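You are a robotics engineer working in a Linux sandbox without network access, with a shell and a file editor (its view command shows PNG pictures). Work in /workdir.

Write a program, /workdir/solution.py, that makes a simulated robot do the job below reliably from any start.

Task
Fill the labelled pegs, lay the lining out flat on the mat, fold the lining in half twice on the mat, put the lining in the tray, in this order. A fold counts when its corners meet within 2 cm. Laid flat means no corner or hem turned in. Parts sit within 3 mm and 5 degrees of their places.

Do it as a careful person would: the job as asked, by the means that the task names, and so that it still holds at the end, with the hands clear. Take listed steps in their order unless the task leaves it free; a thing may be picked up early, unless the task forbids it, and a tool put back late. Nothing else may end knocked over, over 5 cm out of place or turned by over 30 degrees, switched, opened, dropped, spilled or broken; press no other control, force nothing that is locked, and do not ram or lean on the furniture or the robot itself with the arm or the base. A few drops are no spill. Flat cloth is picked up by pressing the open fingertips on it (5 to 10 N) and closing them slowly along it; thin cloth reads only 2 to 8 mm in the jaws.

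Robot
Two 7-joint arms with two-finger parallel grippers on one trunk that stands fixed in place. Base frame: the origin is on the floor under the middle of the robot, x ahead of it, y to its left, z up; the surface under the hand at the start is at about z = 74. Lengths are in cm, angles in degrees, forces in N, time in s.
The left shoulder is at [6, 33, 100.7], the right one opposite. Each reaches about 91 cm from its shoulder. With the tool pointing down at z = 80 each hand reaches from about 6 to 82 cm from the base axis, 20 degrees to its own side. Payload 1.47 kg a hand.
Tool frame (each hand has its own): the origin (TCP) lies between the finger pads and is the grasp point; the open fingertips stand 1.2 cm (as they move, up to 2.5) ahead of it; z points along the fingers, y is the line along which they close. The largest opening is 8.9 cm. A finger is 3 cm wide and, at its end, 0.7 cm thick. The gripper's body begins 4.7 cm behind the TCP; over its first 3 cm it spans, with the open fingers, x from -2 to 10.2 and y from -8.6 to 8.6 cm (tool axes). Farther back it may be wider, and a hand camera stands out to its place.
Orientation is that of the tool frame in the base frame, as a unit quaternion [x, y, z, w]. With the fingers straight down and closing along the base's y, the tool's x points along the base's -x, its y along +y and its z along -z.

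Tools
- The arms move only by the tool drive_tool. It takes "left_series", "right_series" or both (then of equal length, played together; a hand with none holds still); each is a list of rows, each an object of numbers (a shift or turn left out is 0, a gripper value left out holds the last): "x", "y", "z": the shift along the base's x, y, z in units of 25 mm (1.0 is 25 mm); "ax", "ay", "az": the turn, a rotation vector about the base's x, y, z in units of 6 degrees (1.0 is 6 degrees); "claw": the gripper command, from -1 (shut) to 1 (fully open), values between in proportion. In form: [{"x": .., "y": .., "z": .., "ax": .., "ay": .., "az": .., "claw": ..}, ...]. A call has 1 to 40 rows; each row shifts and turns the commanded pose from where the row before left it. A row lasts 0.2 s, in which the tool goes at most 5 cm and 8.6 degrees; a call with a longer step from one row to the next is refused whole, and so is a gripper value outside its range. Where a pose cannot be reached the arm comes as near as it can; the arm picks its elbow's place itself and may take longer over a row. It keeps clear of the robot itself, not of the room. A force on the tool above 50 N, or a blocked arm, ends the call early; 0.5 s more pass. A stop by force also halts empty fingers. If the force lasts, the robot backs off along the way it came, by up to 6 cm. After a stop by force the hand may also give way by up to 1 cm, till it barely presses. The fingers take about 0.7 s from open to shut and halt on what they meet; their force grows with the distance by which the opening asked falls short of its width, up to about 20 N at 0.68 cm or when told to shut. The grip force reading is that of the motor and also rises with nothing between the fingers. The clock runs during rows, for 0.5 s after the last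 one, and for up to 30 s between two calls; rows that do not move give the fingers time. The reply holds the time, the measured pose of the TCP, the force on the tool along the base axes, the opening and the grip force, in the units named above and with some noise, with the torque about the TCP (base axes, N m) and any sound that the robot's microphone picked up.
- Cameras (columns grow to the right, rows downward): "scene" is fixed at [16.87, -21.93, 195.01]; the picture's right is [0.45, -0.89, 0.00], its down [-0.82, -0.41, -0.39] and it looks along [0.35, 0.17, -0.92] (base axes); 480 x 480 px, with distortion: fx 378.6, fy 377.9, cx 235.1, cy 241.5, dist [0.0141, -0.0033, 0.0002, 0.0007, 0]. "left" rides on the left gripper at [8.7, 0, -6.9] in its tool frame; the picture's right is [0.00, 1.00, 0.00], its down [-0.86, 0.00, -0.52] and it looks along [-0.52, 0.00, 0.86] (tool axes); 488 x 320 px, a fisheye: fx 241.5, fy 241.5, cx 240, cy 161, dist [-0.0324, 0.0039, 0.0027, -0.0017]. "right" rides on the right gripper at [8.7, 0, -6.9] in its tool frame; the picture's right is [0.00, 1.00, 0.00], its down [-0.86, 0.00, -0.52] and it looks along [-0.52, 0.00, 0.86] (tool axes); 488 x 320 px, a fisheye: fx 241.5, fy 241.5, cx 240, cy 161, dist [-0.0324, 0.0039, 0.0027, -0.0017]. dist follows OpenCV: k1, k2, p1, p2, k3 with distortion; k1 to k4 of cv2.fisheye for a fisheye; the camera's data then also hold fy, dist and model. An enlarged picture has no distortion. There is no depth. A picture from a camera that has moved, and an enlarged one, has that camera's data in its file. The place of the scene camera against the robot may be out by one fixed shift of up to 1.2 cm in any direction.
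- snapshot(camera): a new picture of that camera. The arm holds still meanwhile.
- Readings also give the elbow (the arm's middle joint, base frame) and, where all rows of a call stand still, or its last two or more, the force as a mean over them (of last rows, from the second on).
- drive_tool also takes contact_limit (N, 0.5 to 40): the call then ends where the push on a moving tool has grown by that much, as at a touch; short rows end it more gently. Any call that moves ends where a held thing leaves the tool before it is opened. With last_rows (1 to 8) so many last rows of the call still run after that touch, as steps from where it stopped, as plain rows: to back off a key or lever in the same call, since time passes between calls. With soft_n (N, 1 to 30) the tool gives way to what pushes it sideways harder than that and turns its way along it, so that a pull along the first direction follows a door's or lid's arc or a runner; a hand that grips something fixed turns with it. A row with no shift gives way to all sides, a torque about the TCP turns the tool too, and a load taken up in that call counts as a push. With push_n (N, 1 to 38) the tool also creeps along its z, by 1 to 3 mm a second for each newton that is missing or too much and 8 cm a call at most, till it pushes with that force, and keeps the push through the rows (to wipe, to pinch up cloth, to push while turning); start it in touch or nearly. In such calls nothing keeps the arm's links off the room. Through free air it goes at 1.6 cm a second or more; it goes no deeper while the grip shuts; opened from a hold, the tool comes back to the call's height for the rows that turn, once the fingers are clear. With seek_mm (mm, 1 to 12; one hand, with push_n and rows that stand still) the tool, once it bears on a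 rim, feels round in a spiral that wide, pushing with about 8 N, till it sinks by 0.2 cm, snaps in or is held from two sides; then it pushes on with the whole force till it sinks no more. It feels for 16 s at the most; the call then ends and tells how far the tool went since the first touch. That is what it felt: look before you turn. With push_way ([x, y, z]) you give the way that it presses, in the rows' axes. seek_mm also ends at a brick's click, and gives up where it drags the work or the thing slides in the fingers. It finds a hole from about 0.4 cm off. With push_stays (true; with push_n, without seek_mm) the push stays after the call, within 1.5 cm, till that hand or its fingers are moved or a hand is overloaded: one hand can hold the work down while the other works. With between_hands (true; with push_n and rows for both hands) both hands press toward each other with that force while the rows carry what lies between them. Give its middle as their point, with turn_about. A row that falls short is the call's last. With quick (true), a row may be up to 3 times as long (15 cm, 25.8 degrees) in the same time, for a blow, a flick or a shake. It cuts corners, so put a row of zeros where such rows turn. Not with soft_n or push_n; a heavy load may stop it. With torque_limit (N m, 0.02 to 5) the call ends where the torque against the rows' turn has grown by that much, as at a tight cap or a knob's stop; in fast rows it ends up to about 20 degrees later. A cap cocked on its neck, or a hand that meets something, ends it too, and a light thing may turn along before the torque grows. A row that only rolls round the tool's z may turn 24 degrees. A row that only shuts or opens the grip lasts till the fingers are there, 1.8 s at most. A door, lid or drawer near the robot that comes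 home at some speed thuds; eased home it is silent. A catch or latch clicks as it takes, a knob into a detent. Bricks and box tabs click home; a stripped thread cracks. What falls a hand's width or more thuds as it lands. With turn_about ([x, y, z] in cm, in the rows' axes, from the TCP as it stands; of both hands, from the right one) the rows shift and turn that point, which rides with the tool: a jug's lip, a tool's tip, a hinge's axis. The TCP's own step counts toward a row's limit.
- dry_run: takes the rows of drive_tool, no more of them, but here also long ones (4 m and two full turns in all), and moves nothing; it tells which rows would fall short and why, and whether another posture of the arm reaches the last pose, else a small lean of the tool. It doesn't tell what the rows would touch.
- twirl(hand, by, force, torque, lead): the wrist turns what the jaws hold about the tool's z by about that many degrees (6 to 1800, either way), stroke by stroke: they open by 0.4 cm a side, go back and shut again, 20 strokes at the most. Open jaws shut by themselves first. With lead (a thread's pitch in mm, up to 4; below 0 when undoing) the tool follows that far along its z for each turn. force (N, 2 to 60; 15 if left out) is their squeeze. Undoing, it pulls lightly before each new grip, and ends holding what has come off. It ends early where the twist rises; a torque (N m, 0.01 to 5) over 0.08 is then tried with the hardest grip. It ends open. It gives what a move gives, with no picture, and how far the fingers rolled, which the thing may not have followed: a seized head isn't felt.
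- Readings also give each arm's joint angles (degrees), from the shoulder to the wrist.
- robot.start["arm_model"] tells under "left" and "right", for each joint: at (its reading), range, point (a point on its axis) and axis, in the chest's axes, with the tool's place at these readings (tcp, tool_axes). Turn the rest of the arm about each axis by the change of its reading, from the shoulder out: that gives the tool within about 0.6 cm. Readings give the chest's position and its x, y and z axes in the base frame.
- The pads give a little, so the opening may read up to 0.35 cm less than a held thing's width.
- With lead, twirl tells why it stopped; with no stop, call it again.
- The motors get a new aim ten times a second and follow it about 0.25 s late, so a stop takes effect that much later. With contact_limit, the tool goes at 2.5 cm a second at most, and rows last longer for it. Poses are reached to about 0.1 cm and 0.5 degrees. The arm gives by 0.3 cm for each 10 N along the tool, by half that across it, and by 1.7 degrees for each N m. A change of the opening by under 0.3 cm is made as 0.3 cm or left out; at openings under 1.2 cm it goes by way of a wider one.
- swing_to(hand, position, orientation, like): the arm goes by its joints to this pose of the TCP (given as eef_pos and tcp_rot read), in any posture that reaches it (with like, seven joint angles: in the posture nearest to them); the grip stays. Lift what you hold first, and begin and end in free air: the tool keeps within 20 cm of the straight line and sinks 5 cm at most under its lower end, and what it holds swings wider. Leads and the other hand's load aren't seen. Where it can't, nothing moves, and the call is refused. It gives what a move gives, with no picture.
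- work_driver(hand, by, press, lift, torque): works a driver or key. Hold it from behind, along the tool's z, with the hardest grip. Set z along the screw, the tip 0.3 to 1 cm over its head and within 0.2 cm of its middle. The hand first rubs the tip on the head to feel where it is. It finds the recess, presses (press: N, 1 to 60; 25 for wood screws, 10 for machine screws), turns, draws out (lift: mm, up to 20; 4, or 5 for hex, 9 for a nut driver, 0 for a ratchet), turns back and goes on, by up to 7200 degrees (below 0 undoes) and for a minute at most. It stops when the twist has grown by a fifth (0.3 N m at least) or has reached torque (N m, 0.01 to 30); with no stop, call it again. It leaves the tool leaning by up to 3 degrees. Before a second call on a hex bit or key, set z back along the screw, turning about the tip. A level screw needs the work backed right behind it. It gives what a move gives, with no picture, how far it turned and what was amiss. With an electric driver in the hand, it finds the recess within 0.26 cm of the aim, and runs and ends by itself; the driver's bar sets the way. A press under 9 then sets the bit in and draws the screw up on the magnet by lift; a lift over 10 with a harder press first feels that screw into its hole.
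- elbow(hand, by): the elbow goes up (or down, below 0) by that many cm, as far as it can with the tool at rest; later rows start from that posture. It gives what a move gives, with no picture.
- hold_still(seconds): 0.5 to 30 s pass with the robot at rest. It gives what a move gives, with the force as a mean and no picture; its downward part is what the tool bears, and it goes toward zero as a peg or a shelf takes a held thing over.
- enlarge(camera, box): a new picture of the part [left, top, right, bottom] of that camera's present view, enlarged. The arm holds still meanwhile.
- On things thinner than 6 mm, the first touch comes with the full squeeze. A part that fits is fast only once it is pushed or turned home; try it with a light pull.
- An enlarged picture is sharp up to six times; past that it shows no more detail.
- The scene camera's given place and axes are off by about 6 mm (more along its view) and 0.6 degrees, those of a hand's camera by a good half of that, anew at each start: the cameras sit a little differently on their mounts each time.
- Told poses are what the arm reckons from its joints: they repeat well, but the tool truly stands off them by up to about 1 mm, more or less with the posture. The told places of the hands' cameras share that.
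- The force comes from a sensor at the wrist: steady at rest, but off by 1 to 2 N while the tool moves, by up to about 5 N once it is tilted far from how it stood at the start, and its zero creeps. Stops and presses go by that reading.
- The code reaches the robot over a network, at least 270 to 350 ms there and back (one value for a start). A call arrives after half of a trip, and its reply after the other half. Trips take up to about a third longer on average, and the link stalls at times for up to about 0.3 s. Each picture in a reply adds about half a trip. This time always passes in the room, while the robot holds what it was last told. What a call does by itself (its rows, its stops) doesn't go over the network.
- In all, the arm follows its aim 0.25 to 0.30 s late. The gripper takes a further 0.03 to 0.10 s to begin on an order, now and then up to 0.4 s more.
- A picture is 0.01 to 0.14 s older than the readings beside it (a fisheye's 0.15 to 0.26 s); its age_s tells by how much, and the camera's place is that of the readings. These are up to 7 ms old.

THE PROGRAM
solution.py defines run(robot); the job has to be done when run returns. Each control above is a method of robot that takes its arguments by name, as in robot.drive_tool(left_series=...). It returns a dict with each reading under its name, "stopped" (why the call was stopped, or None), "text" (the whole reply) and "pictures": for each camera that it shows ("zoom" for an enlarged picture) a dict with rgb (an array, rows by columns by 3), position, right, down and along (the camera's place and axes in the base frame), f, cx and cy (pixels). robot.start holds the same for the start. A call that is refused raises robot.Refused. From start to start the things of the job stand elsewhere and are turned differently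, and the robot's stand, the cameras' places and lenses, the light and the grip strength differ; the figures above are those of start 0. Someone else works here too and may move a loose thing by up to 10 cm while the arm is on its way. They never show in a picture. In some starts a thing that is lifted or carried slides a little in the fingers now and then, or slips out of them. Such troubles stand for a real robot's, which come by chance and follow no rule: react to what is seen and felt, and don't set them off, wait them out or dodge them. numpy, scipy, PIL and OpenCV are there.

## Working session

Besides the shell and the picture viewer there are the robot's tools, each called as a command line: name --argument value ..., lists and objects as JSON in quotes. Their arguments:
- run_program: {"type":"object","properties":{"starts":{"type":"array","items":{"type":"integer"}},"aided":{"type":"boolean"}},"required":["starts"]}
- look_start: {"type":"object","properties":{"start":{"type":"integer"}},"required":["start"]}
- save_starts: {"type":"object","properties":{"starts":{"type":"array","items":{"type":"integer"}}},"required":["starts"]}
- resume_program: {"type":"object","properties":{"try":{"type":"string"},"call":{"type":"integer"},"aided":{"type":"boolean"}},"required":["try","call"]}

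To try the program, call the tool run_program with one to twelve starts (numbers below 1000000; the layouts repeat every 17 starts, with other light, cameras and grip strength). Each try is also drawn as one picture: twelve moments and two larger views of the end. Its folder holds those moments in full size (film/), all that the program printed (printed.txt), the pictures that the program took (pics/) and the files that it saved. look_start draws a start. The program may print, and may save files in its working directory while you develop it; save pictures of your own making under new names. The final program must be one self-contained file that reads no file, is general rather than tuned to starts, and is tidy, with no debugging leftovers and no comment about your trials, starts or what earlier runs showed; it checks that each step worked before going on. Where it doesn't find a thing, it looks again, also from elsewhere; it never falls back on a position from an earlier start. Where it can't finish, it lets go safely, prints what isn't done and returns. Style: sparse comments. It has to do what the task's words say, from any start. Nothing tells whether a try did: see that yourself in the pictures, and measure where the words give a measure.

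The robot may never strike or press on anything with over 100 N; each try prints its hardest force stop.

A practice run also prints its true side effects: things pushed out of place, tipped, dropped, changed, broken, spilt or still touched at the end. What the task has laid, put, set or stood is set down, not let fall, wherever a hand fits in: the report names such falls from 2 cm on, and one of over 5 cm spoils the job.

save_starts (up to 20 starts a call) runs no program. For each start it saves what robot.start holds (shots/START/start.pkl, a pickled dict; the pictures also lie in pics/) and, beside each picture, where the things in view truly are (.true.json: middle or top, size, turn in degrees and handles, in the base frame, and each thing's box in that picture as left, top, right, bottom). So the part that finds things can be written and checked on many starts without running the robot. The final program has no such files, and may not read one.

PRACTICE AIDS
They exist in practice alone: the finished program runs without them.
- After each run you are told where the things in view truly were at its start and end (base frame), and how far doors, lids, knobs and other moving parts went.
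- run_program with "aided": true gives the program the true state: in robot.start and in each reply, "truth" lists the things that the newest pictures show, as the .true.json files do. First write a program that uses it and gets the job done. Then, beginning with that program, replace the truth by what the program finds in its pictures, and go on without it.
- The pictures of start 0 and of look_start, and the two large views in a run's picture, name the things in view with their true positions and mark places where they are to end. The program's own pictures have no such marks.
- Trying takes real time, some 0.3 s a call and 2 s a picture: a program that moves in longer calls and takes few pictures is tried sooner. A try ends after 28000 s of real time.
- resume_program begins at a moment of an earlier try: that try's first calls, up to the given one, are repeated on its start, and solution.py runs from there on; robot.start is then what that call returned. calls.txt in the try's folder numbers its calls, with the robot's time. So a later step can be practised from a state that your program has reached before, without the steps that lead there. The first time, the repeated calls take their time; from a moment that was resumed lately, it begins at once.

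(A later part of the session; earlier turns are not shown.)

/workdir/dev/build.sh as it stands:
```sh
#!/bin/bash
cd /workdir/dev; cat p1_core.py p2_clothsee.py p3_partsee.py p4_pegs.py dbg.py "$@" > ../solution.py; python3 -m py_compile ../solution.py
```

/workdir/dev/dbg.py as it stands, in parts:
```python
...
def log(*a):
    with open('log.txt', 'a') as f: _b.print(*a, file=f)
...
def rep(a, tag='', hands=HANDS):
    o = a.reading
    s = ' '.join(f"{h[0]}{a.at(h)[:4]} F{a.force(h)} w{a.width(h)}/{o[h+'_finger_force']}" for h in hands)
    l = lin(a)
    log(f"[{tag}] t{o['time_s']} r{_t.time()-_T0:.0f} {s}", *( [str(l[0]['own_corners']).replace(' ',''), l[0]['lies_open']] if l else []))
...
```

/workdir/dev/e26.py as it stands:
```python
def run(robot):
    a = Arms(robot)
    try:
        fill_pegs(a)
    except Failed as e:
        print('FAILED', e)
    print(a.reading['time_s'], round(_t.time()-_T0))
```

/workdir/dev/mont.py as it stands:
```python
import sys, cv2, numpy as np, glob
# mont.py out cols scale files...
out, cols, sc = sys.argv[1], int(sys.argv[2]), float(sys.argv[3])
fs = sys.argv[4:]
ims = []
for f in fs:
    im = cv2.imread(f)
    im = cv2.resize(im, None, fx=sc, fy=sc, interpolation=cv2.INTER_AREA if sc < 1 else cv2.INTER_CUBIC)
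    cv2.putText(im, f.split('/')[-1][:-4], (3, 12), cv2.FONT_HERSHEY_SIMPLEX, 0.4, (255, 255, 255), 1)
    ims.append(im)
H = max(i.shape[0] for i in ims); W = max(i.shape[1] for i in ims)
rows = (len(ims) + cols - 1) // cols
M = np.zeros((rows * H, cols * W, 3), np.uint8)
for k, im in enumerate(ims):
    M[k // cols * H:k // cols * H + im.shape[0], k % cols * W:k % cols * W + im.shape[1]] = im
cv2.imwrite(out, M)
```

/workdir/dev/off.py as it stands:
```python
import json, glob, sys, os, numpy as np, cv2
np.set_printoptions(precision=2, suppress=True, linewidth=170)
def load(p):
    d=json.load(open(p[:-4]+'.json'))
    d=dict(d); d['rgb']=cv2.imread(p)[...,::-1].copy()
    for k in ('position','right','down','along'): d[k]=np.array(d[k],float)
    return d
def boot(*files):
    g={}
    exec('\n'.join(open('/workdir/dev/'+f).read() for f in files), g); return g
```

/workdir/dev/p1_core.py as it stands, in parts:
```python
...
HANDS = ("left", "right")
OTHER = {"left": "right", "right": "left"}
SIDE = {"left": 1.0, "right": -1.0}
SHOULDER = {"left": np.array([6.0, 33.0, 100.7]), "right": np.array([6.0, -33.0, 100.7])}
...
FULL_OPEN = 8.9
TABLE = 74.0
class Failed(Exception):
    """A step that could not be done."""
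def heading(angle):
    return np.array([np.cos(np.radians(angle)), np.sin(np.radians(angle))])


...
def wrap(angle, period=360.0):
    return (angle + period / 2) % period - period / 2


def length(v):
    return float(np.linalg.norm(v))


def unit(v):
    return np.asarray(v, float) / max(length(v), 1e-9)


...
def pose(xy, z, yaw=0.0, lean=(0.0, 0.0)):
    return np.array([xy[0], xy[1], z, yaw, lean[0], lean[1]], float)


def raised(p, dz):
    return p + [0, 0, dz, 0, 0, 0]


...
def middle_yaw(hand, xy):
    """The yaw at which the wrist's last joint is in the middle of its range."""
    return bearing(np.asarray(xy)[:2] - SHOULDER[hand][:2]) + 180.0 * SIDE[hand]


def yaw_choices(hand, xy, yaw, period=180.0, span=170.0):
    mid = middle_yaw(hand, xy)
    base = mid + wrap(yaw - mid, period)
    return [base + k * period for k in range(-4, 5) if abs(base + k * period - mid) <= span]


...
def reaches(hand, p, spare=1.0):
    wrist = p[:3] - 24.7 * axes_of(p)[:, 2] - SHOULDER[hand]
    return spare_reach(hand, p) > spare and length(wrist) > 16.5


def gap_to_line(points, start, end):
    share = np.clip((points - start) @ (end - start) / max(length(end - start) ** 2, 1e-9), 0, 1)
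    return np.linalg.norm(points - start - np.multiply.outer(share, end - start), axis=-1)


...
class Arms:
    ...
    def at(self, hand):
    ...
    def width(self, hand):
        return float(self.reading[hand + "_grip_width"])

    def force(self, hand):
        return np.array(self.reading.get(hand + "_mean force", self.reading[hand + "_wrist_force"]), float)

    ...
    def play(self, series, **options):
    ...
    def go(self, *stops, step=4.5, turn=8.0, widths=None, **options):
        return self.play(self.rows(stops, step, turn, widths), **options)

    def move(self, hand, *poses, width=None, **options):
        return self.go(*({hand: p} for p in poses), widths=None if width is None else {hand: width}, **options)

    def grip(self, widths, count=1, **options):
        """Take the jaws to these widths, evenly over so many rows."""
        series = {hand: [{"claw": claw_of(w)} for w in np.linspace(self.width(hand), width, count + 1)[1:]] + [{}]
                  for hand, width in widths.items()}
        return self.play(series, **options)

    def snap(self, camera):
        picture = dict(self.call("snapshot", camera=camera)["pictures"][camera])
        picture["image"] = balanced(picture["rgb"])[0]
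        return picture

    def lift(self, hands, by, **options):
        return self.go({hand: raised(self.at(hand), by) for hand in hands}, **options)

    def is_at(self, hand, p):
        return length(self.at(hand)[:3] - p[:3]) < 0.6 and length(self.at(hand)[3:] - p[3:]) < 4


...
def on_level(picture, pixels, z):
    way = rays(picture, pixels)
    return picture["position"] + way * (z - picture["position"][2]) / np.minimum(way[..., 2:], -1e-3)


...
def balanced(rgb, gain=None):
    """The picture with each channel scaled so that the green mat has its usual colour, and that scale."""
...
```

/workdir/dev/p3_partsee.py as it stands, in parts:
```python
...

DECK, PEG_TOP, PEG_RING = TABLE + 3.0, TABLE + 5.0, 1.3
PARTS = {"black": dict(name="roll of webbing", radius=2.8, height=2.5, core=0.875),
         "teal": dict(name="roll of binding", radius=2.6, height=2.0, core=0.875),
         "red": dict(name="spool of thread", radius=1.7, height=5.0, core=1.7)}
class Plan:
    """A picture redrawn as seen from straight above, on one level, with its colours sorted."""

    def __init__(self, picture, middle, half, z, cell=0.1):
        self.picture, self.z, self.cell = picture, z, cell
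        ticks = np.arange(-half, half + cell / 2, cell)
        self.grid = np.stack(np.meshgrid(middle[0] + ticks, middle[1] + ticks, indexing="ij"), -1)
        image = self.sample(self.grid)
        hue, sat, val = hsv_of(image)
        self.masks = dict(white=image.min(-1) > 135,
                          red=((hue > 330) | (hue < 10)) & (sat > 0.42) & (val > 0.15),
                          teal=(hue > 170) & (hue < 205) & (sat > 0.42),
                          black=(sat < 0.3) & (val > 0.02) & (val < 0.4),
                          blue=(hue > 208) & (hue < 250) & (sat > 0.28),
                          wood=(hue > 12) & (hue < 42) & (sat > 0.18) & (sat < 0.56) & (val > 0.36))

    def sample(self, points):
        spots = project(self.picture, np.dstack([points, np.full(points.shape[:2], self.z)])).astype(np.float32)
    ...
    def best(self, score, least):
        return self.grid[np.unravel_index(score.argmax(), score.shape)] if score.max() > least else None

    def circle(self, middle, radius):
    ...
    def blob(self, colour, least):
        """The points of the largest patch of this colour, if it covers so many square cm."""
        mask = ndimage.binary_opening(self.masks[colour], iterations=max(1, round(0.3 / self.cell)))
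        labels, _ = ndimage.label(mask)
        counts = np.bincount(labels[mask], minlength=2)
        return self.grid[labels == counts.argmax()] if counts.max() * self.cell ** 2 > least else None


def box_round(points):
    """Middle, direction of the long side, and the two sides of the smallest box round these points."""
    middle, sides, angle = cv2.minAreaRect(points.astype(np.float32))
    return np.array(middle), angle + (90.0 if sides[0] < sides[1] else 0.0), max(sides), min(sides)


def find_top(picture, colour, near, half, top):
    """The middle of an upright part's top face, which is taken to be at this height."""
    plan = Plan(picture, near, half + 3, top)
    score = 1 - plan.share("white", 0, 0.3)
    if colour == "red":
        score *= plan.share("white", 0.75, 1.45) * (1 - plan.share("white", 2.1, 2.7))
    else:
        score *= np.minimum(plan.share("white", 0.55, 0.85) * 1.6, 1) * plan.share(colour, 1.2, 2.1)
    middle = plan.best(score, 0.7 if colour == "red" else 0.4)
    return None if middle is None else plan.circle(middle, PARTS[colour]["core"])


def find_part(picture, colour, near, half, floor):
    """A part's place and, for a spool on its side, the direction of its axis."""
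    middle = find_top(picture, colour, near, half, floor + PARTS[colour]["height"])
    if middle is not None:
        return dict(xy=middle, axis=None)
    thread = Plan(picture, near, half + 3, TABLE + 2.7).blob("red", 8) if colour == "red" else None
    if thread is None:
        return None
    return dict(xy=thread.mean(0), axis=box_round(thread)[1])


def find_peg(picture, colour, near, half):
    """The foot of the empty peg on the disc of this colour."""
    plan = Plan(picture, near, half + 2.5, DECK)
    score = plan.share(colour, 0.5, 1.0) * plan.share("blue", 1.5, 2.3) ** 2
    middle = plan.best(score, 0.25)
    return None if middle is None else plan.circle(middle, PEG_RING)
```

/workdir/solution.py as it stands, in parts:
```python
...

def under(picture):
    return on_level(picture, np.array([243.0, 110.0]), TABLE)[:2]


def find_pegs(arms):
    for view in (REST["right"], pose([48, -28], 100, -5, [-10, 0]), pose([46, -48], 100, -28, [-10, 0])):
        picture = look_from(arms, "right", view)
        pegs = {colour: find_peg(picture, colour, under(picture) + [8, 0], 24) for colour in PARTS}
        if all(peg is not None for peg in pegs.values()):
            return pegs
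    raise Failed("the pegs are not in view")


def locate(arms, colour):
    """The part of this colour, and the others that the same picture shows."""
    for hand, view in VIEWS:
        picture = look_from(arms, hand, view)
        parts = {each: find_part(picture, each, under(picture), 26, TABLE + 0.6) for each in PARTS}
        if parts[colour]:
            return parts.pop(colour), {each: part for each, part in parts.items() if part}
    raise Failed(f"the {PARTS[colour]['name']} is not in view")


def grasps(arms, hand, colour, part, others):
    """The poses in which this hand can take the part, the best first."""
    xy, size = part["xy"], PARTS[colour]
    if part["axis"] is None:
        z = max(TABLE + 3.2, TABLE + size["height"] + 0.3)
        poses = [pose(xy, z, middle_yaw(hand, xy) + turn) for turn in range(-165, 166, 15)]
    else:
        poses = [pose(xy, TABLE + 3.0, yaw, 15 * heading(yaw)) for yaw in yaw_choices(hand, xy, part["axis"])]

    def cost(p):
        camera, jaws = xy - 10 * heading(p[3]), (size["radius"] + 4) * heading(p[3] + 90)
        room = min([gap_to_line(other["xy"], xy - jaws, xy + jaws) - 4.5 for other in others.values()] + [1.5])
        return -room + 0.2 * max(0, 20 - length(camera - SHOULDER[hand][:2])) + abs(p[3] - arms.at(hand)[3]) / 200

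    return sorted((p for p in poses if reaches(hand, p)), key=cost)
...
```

```bash
cd /workdir; for s in 0 1 3; do echo == $s; cut -c1-170 runs/043_start$s/log.txt | sed 's/\[\[.*//' ; done; grep -i -m3 'spool' runs/043_start11/log.txt | head -0
```

```text
== 0
{'black': array([ 52.5, -50.1]), 'teal': array([ 52.4, -41.9]), 'red': array([ 52.4, -33.6])}
part black {'xy': array([32.5, 28. ]), 'axis': None} [32.5 28.  77.2 49.7  0.   0. ]
[taken] t17.0 r27 l[32.5 27.9 81.4 49.5] F[ 0.   0.2 -0.5] w5.48/18.4 
[carried] t21.1 r34 l[ 39.  -11.7  78.2  49.8] F[ 0.   0.  -0.3] w5.48/19.0 
[ 39.  -11.7  78.2  49.8   0.   -0.4] [75.5, 32.8, -24.1, 107.7, 19.0, 43.0, -89.4]
[set] t23.4 r38 l[ 39.  -11.7  76.4  49.7] F[0.  0.3 0.3] w5.44/18.5 
[regrip] t43.4 r66 r[ 39.  -11.1  80.8 -40. ] F[ 0.2 -0.1 -0.5] w5.44/18.1 
held mm 0.2734413443633897 1.4087682324530904
[down] t54.1 r87 r[ 52.5 -50.   79.4 -40. ] F[0.2 0.  0.5] w5.44/18.1 
over seat -0.1699999999999875
seated [-0.8 -0.5]
part teal {'xy': array([26.5, 38.3]), 'axis': None} [26.5 38.3 77.2 91.2  0.   0. ]
[taken] t74.4 r115 l[26.5 38.3 81.3 91.2] F[ 0.1  0.3 -0.2] w5.33/19.4 
   !! 79.1 stopped in row 19 (left hand): the held thing left the tool; the commanded pose is now the measured one
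[carried] t79.1 r122 l[ 39.  -11.6  80.8  91.1] F[0.  0.3 0.2] w0.0/15.2 
[ 39.  -11.6  80.8  91.1   0.3   0.2] [61.8, 27.8, -9.0, 107.5, 5.5, 45.0, -38.9]
TROUBLE the roll of binding slipped out
seated None
part teal {'xy': array([37. , -6.2]), 'axis': None} [37.  -6.2 77.2 -6.4  0.   0. ]
[taken] t105.5 r145 l[37.  -6.2 81.4 -6.1] F[ 0.3  0.2 -0.3] w5.22/19.2 
[carried] t107.2 r147 l[ 39.  -11.6  78.2  -6.7] F[ 0.2  0.1 -0.4] w5.22/19.7 
[ 39.  -11.6  78.2  -6.7  -0.   -0.1] [65.7, 31.0, -13.2, 107.9, 10.2, 42.1, -139.9]
[set] t109.0 r149 l[ 39.  -11.7  77.1  -6.7] F[0.2 0.  0.3] w5.22/18.9 
[regrip] t126.6 r163 r[ 39.6 -11.6  80.8 -40. ] F[ 0.3  0.  -0.2] w5.22/19.5 
held mm -0.08424042390802848 1.2718349581256123
[down] t137.3 r176 r[ 52.5 -41.8  79.4 -39.8] F[ 0.9 -0.3  0.4] w5.14/18.3 
over seat -0.18999999999999773
seated [-0.9  0.4]
part red {'xy': array([37.1, 11.3]), 'axis': 140.71055603027344} [ 37.1  11.3  77.  142.1 -11.8   9.2]
[taken] t159.5 r196 l[ 37.1  11.2  81.3 142. ] F[ 0.1  0.1 -0.5] w3.29/18.8 
   !! 164.6 stopped in row 20 (left hand): the arm was blocked (forearm on something outside); the commanded pose is now the measured one
[carried] t164.6 r201 l[ 38.9 -11.7  79.3 126.4] F[ 0.1 -0.3 -1.6] w3.29/18.9 
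[ 38.9 -11.7  79.3 126.4  44.3 -60.5] [50.7, 54.5, 3.0, 133.7, -0.6, -83.0, -2.5]
   !! 166.0 stopped in row 3 (left hand): the arm was blocked (forearm on something outside); the commanded pose is now the measured one
[set] t166.0 r203 l[ 38.9 -11.7  79.5 126.4] F[ 0.  -0.5 -1.6] w3.29/18.8 
[regrip] t187.2 r220 r[ 39.8 -12.6  83.2 -40.2] F[ 0.4 -0.2 -0.3] w3.4/19.9 
TROUBLE the spool of thread slipped
seated [-0.6 -0.1]
== 1
{'black': array([ 52.4, -50.4]), 'teal': array([ 52.4, -42.3]), 'red': array([ 52.4, -34.3])}
part black {'xy': array([33.4, 24.7]), 'axis': None} [33.4 24.7 77.2 13.   0.   0. ]
[taken] t16.7 r28 l[33.4 24.7 81.3 12.7] F[-0.1 -0.4 -0.2] w5.6/27.1 
[carried] t20.6 r35 l[ 39.  -12.2  78.2  13.2] F[ 0.1 -0.1  0.1] w5.6/26.8 
[ 39.  -12.2  78.2  13.2  -0.1  -0.1] [83.3, 36.3, -33.0, 105.6, 26.8, 45.9, -130.5]
[set] t22.7 r39 l[ 39.1 -12.2  76.4  13.2] F[ 0.2 -0.2  0.1] w5.6/26.9 
[regrip] t40.8 r63 r[ 38.8 -12.4  80.9 -40. ] F[-0.3  0.2 -0.3] w5.6/26.3 
   !! 45.0 stopped in row 16 (right hand): the held thing left the tool; the commanded pose is now the measured one
TROUBLE the roll of webbing slipped
seated None
TROUBLE the roll of webbing has gone
seated None
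TROUBLE the roll of webbing has gone
seated None
TROUBLE the roll of webbing is out of reach
seated None
TROUBLE the roll of webbing has gone
seated None
== 3
{'black': array([ 53.1, -50.3]), 'teal': array([ 53., -42.]), 'red': array([ 53. , -33.7])}
part black {'xy': array([32.6, 22.6]), 'axis': None} [32.6 22.6 77.2 68.1  0.   0. ]
[taken] t18.9 r29 l[32.5 22.7 83.7 68.1] F[-0.1 -0.1 -0.4] w5.39/21.0 
[carried] t22.5 r36 l[ 39.1 -11.7  78.2  68.1] F[ 0.1 -0.1 -0.4] w5.39/20.4 
[ 39.1 -11.7  78.2  68.1  -0.1  -0.1] [77.8, 33.8, -26.8, 107.1, 21.3, 44.0, -72.5]
[set] t24.7 r40 l[ 39.1 -11.7  76.4  68.1] F[ 0.2 -0.2  0.6] w5.39/20.5 
[regrip] t43.9 r65 r[ 39.1 -11.9  80.8 -40. ] F[ 0.1  0.1 -0.1] w5.61/21.0 
held mm 3.237963380886917 -0.5303215200750011
[down] t55.6 r86 r[ 52.9 -50.2  79.5 -40. ] F[-0.1  0.1  0.7] w5.61/20.8 
over seat -0.14999999999999147
seated [-1.2  0.9]
part teal {'xy': array([30.9, 33.4]), 'axis': None} [30.9 33.4 77.2 60.3  0.   0. ]
[taken] t75.3 r115 l[30.9 33.4 83.7 60.5] F[ 0.4  0.3 -0.3] w5.04/20.4 
[carried] t80.0 r121 l[ 39.  -11.7  78.2  60. ] F[ 0.   0.2 -0.3] w5.04/19.6 
[ 39.  -11.7  78.2  60.    0.1  -0.1] [67.8, 31.4, -15.5, 107.8, 12.1, 42.3, -74.5]
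[set] t82.1 r123 l[ 38.9 -11.8  76.5  60. ] F[ 0.1  0.  -0.2] w5.04/20.5 
[regrip] t99.9 r138 r[ 39.  -12.   80.9 -40. ] F[-0.2 -0.1  0. ] w5.17/22.2 
held mm 1.989341772486107 -1.5352747484052334
[down] t109.1 r148 r[ 52.9 -42.1  80.8 -40. ] F[ 0.8 -0.9 -0.5] w5.17/22.0 
over seat 1.1500000000000057
[sought] t122.8 r169 r[ 51.8 -42.2  79.5 -40.1] F[ 0.6 -1.3  5.3] w5.17/21.7 
time_s: 122.8
left_eef_pos: [39.0, 27.95, 100.03]
left_tcp_rot: [-0.085, 0.987, 0.011, -0.138]
left_wrist_force: [0.0, 0.0, -0.2]
left_mean force: [-0.03, -0.13, -0.06]
left_torque: [-0.01, 0.01, -0.03]
left_grip_width: 7.77
left_finger_force: 0.0
left_joint angles: [48.9, -18.1, -37.0, 124.2, -6.6, 86.0, -154.0]
left_elbow: [5.01, 38.88, 129.92]
right_eef_pos: [51.82, -42.22, 79.45]
right_tcp_rot
seated [-12.2  -0.2]
part teal {'xy': array([ 52.4, -43.1]), 'axis': None} [ 52.4 -43.1  77.2 -41.4   0.    0. ]
TROUBLE something is under the fingers
seated [-12.2  -0.1]
part teal {'xy': array([ 52.6, -43.1]), 'axis': None} [ 52.6 -43.1  77.2 -41.5   0.    0. ]
TROUBLE something is under the fingers
seated [-12.1  -0.3]
part teal {'xy': array([ 52.6, -43.1]), 'axis': None} [ 52.6 -43.1  77.2 -41.1   0.    0. ]
TROUBLE something is under the fingers
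seated [-12.2  -0.3]
part teal {'xy': array([ 52.5, -43. ]), 'axis': None} [ 52.5 -43.   77.2 -41.4   0.    0. ]
TROUBLE something is under the fingers
seated [-12.4  -0.3]
```

```bash
cd /workdir; ls runs/043_start1/pics/*.png | tail -14 | xargs -n1 basename | tr '\n' ' '; python3 dev/mont.py tmp/m.png 3 1 $(ls runs/043_start1/pics/*.png | sed -n '9,12p') $(ls runs/043_start0/pics/*.png | tail -2)
```

```text
055_right.png 058_left.png 060_left.png 063_right.png 070_right.png 073_left.png 075_left.png 078_left.png 080_left.png 087_right.png 090_left.png 092_left.png 095_left.png 102_right.png 
```

View /workdir/tmp/m.png

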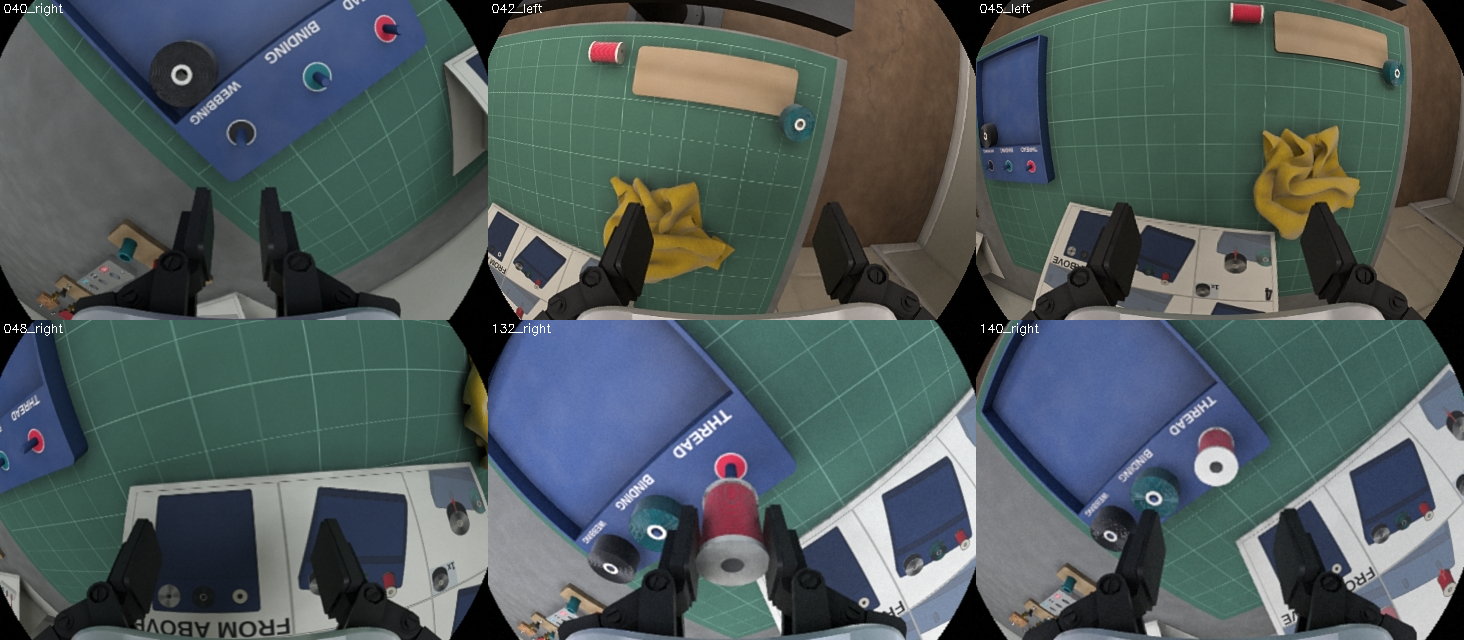

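```bash
cd /workdir
python3 - <<'E'
s=open('dev/p3_partsee.py').read()
s=s.replace("TABLE + 3.0, TABLE + 5.0, 1.3","TABLE + 2.8, TABLE + 5.0, 1.3\nFAR_LIMIT = 58.5")
s=s.replace("def __init__(self, picture, middle, half, z, cell=0.1):","def __init__(self, picture, middle, half, z, cell=0.1, light=135):")
s=s.replace("white=image.min(-1) > 135","white=image.min(-1) > light")
s=s.replace('''(sat < 0.56) & (val > 0.36))
''','''(sat < 0.56) & (val > 0.36))
        self.near = self.grid[..., 0] < FAR_LIMIT
''')
s=s.replace('''        return self.grid[np.unravel_index(score.argmax(), score.shape)] if score.max() > least else None
''','''        score = score * self.near
        return self.grid[np.unravel_index(score.argmax(), score.shape)] if score.max() > least else None
''')
s=s.replace("ndimage.binary_opening(self.masks[colour], iter","ndimage.binary_opening(self.masks[colour] & self.near, iter")
s=s.replace("def find_top(picture, colour, near, half, top):","def find_top(picture, colour, near, half, top, light=135):")
s=s.replace("plan = Plan(picture, near, half + 3, top)","plan = Plan(picture, near, half + 3, top, light=light)")
s=s.replace('''Plan(picture, near, half + 3, TABLE + 2.7).blob("red", 8)''','''Plan(picture, near, half + 3, floor + 2.1).blob("red", 8)''')
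s+='''

def under(picture):
    return on_level(picture, np.array([243.0, 110.0]), TABLE)[:2]


class Tray:
    """The tray in one picture. Its own x runs from its middle towards the deck with the pegs."""

    def __init__(self, picture):
        points = Plan(picture, under(picture), 32, DECK, 0.2).blob("blue", 400)
        if points is None:
            raise Failed("the tray is not in view")
        self.middle, yaw, long, short = box_round(points)
        log('tray', self.middle, round(wrap(yaw, 180), 1), round(long, 1), round(short, 1))
        if abs(long - 30) > 2.5 or abs(short - 25) > 2.5:
            raise Failed("the tray is not wholly in view")
        self.yaw = wrap(yaw, 180)
        self.axes = np.array([heading(self.yaw), heading(self.yaw + 90)])
        self.well = self.place(-3.8, 0)
        self.pegs = {colour: find_peg(picture, colour, self.place(11.3, 0), 10) for colour in PARTS}
        self.filled = set()
        for colour, size in PARTS.items():
            xy = find_top(picture, colour, self.place(11.3, 0), 10, DECK + size["height"])
            if xy is not None and self.pegs[colour] is None:
                log(colour, 'off', round(min(length(xy - self.place(11.3, y)) for y in (-8.25, 0, 8.25)), 2))
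                if min(length(xy - self.place(11.3, y)) for y in (-8.25, 0, 8.25)) < 1.0:
                    self.filled.add(colour)

    def place(self, x, y):
        return self.middle + np.array([x, y]) @ self.axes

    def level(self, points):
        """The height of what lies under these points."""
        x, y = np.moveaxis((points - self.middle) @ self.axes.T, -1, 0)
        return np.where((abs(x) < 15.2) & (abs(y) < 12.7) & ((abs(x + 3.8) > 10.4) | (abs(y) > 11.8)), DECK, TABLE + 0.6)
'''
open('dev/p3_partsee.py','w').write(s)
E
cat > dev/p4_pegs.py <<'E'


# ---------------------------------------------------------------- filling the pegs

REST = {"left": pose([39, 28], 100, 10, [-16, 0]), "right": pose([46, -38], 102, -12, [-16, 0])}
PART_VIEWS = [("left", REST["left"]), ("right", pose([44, -10], 102, 0, [-16, 0])), ("right", REST["right"]),
              ("left", pose([52, 38], 104, 15, [-8, 0]))]
TRAY_VIEWS = [REST["right"], pose([50, -28], 106, -5, [-16, 0]), pose([48, -48], 106, -25, [-14, 5])]
SIGHT = 9.5
PEG_YAW = -40.0


def look_from(arms, hand, view):
    arms.go({hand: view, OTHER[hand]: REST[OTHER[hand]]}, widths={hand: FULL_OPEN})
    return arms.snap(hand)


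def find_tray(arms):
    for view in TRAY_VIEWS:
        try:
            return Tray(look_from(arms, "right", view))
        except Failed:
            continue
    raise Failed("the tray is not in view")


def locate(arms, colour):
    """The part of this colour, and the others that the same picture shows."""
    for hand, view in PART_VIEWS:
        picture = look_from(arms, hand, view)
        parts = {each: find_part(picture, each, under(picture), 24, TABLE + 0.6) for each in PARTS}
        if parts[colour]:
            return parts.pop(colour), {each: part for each, part in parts.items() if part}
    raise Failed(f"the {PARTS[colour]['name']} is not in view")


def grasps(arms, hand, colour, part, others, tray):
    """The poses in which this hand can take the part with its fingers clear of the tray, the best first."""
    xy, size = part["xy"], PARTS[colour]
    floor = float(tray.level(xy))
    if part["axis"] is None:
        z = floor + max(2.6, size["height"] - 0.3)
        poses = [pose(xy, z, middle_yaw(hand, xy) + turn) for turn in range(-165, 166, 5)]
    else:
        poses = [pose(xy, floor + 2.4, yaw, 15 * heading(yaw)) for yaw in yaw_choices(hand, xy, part["axis"])]
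    prints = np.array([(x, side * (size["radius"] + y)) for x in (-1.5, 0, 1.5) for y in (0.5, 1.3, 2.1)
                       for side in (-1, 1)])

    def is_clear(p):
        return tray.level(xy + prints @ [heading(p[3]), heading(p[3] + 90)]).max() < max(p[2] - 2.3, floor + 0.1)

    def cost(p):
        camera, jaws = xy - 10 * heading(p[3]), (size["radius"] + 4) * heading(p[3] + 90)
        room = min([gap_to_line(other["xy"], xy - jaws, xy + jaws) - 4.5 for other in others.values()] + [1.5])
        return -room + 0.2 * max(0, 20 - length(camera - SHOULDER[hand][:2])) + abs(p[3] - arms.at(hand)[3]) / 200

    return sorted((p for p in poses if reaches(hand, p) and is_clear(p)), key=cost)


def set_down(arms, hand, z):
    arms.move(hand, np.r_[arms.at(hand)[:2], z, arms.at(hand)[3:]], step=0.4, contact_limit=3)


def holds(arms, hand, colour):
    return abs(arms.width(hand) - 2 * PARTS[colour]["radius"]) < 0.7


def carry(arms, hand, colour, *poses):
    if arms.move(hand, *poses, step=3)["stopped"] or not holds(arms, hand, colour):
        raise Failed(f"the {PARTS[colour]['name']} slipped out")


def take(arms, hand, colour, grasp, rise):
    """Go down over the part with the jaws a little wider than it, grip it and lift it."""
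    arms.move(hand, raised(grasp, 3.5))
    if arms.move(hand, grasp, step=0.5, contact_limit=4)["stopped"]:
        arms.lift([hand], 0.5)
    if arms.at(hand)[2] > grasp[2] + 1.3:
        raise Failed("something is under the fingers")
    arms.grip({hand: 2 * PARTS[colour]["radius"] - 1.2}, 4)
    arms.grip({hand: 0})
    carry(arms, hand, colour, raised(grasp, rise))


def slide_clear(arms, xy, tray):
    """Draw a part away from the tray's walls with the fingertips on top of it."""
    way = unit(tray.well - xy) * (1 if max(abs(tray.axes @ (xy - tray.middle)) - [15, 12.5]) < 0 else -1)
    arms.go({"right": pose(xy, TABLE + 10, PEG_YAW), "left": REST["left"]}, widths={"right": 0})
    set_down(arms, "right", TABLE + 3.5)
    arms.play({"right": [{"x": way[0] / 4, "y": way[1] / 4}] * 8}, push_n=2)
    arms.lift(["right"], 8)


def stand_on_mat(arms, colour, tray):
    """Bring the part to a free spot that the right hand reaches, stand it there and return that spot."""
    part, others = locate(arms, colour)
    size = PARTS[colour]
    spot = np.array([38.0, tray.middle[1] + 29])
    hand = "left" if part["xy"][1] > spot[1] - 5 else "right"
    for _ in range(4):
        choices = grasps(arms, hand, colour, part, others, tray)
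        if not choices and length(part["xy"] - tray.middle) < 24:
            slide_clear(arms, part["xy"], tray)
        for grasp in choices[::max(1, len(choices) // 6)][:3]:
            arms.go({hand: raised(grasp, 9), OTHER[hand]: REST[OTHER[hand]]}, widths={hand: 2 * size["radius"] + 2.6})
            if arms.is_at(hand, raised(grasp, 9)):
                break
        else:
            raise Failed(f"the {size['name']} is out of reach")
        before, part = part, find_part(arms.snap(hand), colour, part["xy"], 11, float(tray.level(part["xy"])))
        if part is None:
            raise Failed(f"the {size['name']} has gone")
        lying = part["axis"] is not None
        if length(part["xy"] - before["xy"]) < 1.5 and lying == (before["axis"] is not None):
            break
    grasp[:2] = part["xy"]
    log('part', colour, part, grasp)
    standing = [other["xy"] for each, other in others.items() if each == "red" and other["axis"] is None]
    take(arms, hand, colour, grasp, 6.5 if any(gap_to_line(xy, part["xy"], spot) < 9 for xy in standing) else 4.2)
    rep(arms, 'taken', [hand])
    z = arms.at(hand)[2]
    if lying:
        yaw = 80 * SIDE[hand]
        carry(arms, hand, colour, pose(spot, z, yaw, 15 * heading(yaw)), pose(spot, TABLE + 5, yaw, -75 * heading(yaw)))
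    else:
        yaw = min(yaw_choices(hand, spot, grasp[3], 30, 160), key=lambda y: abs(y - grasp[3]))
        carry(arms, hand, colour, pose(spot, z, yaw), pose(spot, grasp[2] + 1, yaw))
    rep(arms, 'carried', [hand]); log(arms.at(hand), arms.reading[hand + '_joint angles'])
    set_down(arms, hand, TABLE + 1.8)
    rep(arms, 'set', [hand])
    arms.grip({hand: 2 * size["radius"] + 2.6}, 2)
    arms.lift([hand], 9)
    if lying:
        arms.move(hand, pose(spot, 92, yaw))
    return spot


def sight(arms, xy, z, find):
    """Bring the right hand straight over what `find` shows; the same view each time cancels the camera's errors."""
    for _ in range(3):
        arms.go({"right": pose(xy, z + SIGHT, PEG_YAW), "left": REST["left"]})
        picture = arms.snap("right")
        before, xy = xy, find(picture, xy)
        if xy is None:
            break
        if length(xy - before) < 1.2:
            return xy, picture
    raise Failed("it is not where it was seen")


def put_on_peg(arms, colour, spot, tray):
    size = PARTS[colour]
    top = TABLE + size["height"]
    if tray.pegs[colour] is None:
        raise Failed(f"the peg for the {size['name']} is hidden")
    xy, _ = sight(arms, spot, top, lambda picture, near: find_top(picture, colour, near, 11, top))
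    grasp = pose(xy, max(TABLE + 2.6, top), PEG_YAW)
    arms.grip({"right": 2 * size["radius"] + 2.6})
    take(arms, "right", colour, grasp, 4.2)
    rep(arms, 'regrip', ['right'])
    carry(arms, "right", colour, pose(tray.place(0, 0), grasp[2] + 4.2, PEG_YAW),
          pose(tray.pegs[colour] + 5 * unit(tray.middle - tray.pegs[colour]), DECK + SIGHT, PEG_YAW))
    peg, picture = sight(arms, tray.pegs[colour], DECK, lambda picture, near: find_peg(picture, colour, near, 11))
    here, across = arms.at("right"), heading(PEG_YAW + 90)
    held = find_top(picture, colour, here[:2], 0.5, here[2] + top - grasp[2], 80)
    if held is not None:
        log('held mm', round((held - here[:2]) @ heading(PEG_YAW) * 10, 1), round((held - here[:2]) @ across * 10, 1))
        peg = peg - across * ((held - here[:2]) @ across)
    else:
        log('HELD NOT SEEN')
    seat = pose(peg, grasp[2] + DECK - TABLE, PEG_YAW)
    carry(arms, "right", colour, raised(seat, PEG_TOP - DECK + 1.2))
    set_down(arms, "right", seat[2] - 1)
    log('over seat', round(arms.at('right')[2] - seat[2], 2), arms.force('right'))
    for options in (dict(push_n=8), dict(push_n=6, seek_mm=5)):
        if arms.at("right")[2] > seat[2] + (1.4 if "seek_mm" in options else 0.2):
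            arms.play({"right": [{}] * 4}, **options)
            log(options, 'over seat', round(arms.at('right')[2] - seat[2], 2), arms.force('right'))
    if arms.at("right")[2] > seat[2] + 1.4:
        carry(arms, "right", colour, raised(arms.at("right"), 1.5), pose(tray.middle, seat[2] + 3, PEG_YAW),
              pose(spot, grasp[2] + 4.2, PEG_YAW))
        raise Failed(f"the {size['name']} does not go on its peg")
    arms.grip({"right": 2 * size["radius"] + 1.6}, 2)
    arms.lift(["right"], 7)


def let_go(arms):
    """Set down whatever the hands hold, open them and raise them."""
    for hand in HANDS:
        if arms.reading[hand + "_finger_force"] > 5 and arms.width(hand) > 1.5:
            set_down(arms, hand, TABLE + 1.8)
        arms.grip({hand: min(FULL_OPEN, arms.width(hand) + 2.5)})
        arms.lift([hand], max(0.0, 88 - arms.at(hand)[2]))


def fill_pegs(arms):
    tries = dict.fromkeys(PARTS, 6)
    while True:
        tray = find_tray(arms)
        wanting = [colour for colour in PARTS if colour not in tray.filled]
        colour = next((colour for colour in wanting if tries[colour]), None)
        if colour is None:
            break
        tries[colour] -= 1
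        try:
            put_on_peg(arms, colour, stand_on_mat(arms, colour, tray), tray)
        except Failed as trouble:
            log('TROUBLE', trouble)
            let_go(arms)
    if wanting:
        raise Failed("not on the pegs: " + ", ".join(PARTS[colour]["name"] for colour in wanting))
    return tray
E
dev/build.sh e26.py; cat > dev/t3.py <<'E'
import sys; sys.path.insert(0,'/workdir/dev')
from off import *
g=boot('p1_core.py','p2_clothsee.py','p3_partsee.py'); g['log']=print; globals().update(g)
def L(p):
    d=load(p); d['image']=balanced(d['rgb'])[0]; return d
for d in sorted(glob.glob('runs/042_start*')):
    try: t=Tray(L(sorted(glob.glob(d+'/pics/*_right.png'))[1]))
    except Failed as e: print(e)
p=L('runs/043_start0/pics/132_right.png'); print(find_top(p,'red',(52.4,-33.6),0.5,86.5,80))
E
python3 dev/t3.py
```

```text
tray [ 41.58 -42.36] 0.0 29.2 24.2
tray [ 41.41 -41.91] 0.0 30.2 25.0
tray [ 41.76 -42.16] 0.0 29.8 24.6
tray [ 40.83 -42.22] 0.0 30.0 24.8
tray [ 41.38 -32.39] 0.0 31.0 25.6
tray [ 41.63 -42.26] 0.0 30.0 25.0
tray [ 41.53 -32.2 ] 0.0 30.0 25.0
tray [ 41.17 -42.12] 0.0 29.8 24.8
tray [ 41.51 -32.1 ] 0.0 30.2 25.0
tray [ 41.26 -41.97] 0.0 29.8 24.6
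tray [ 41.73 -31.96] 0.5 29.9 24.7
tray [ 41.32 -36.75] 1.0 29.9 24.9
[ 52.41 -33.51]
```

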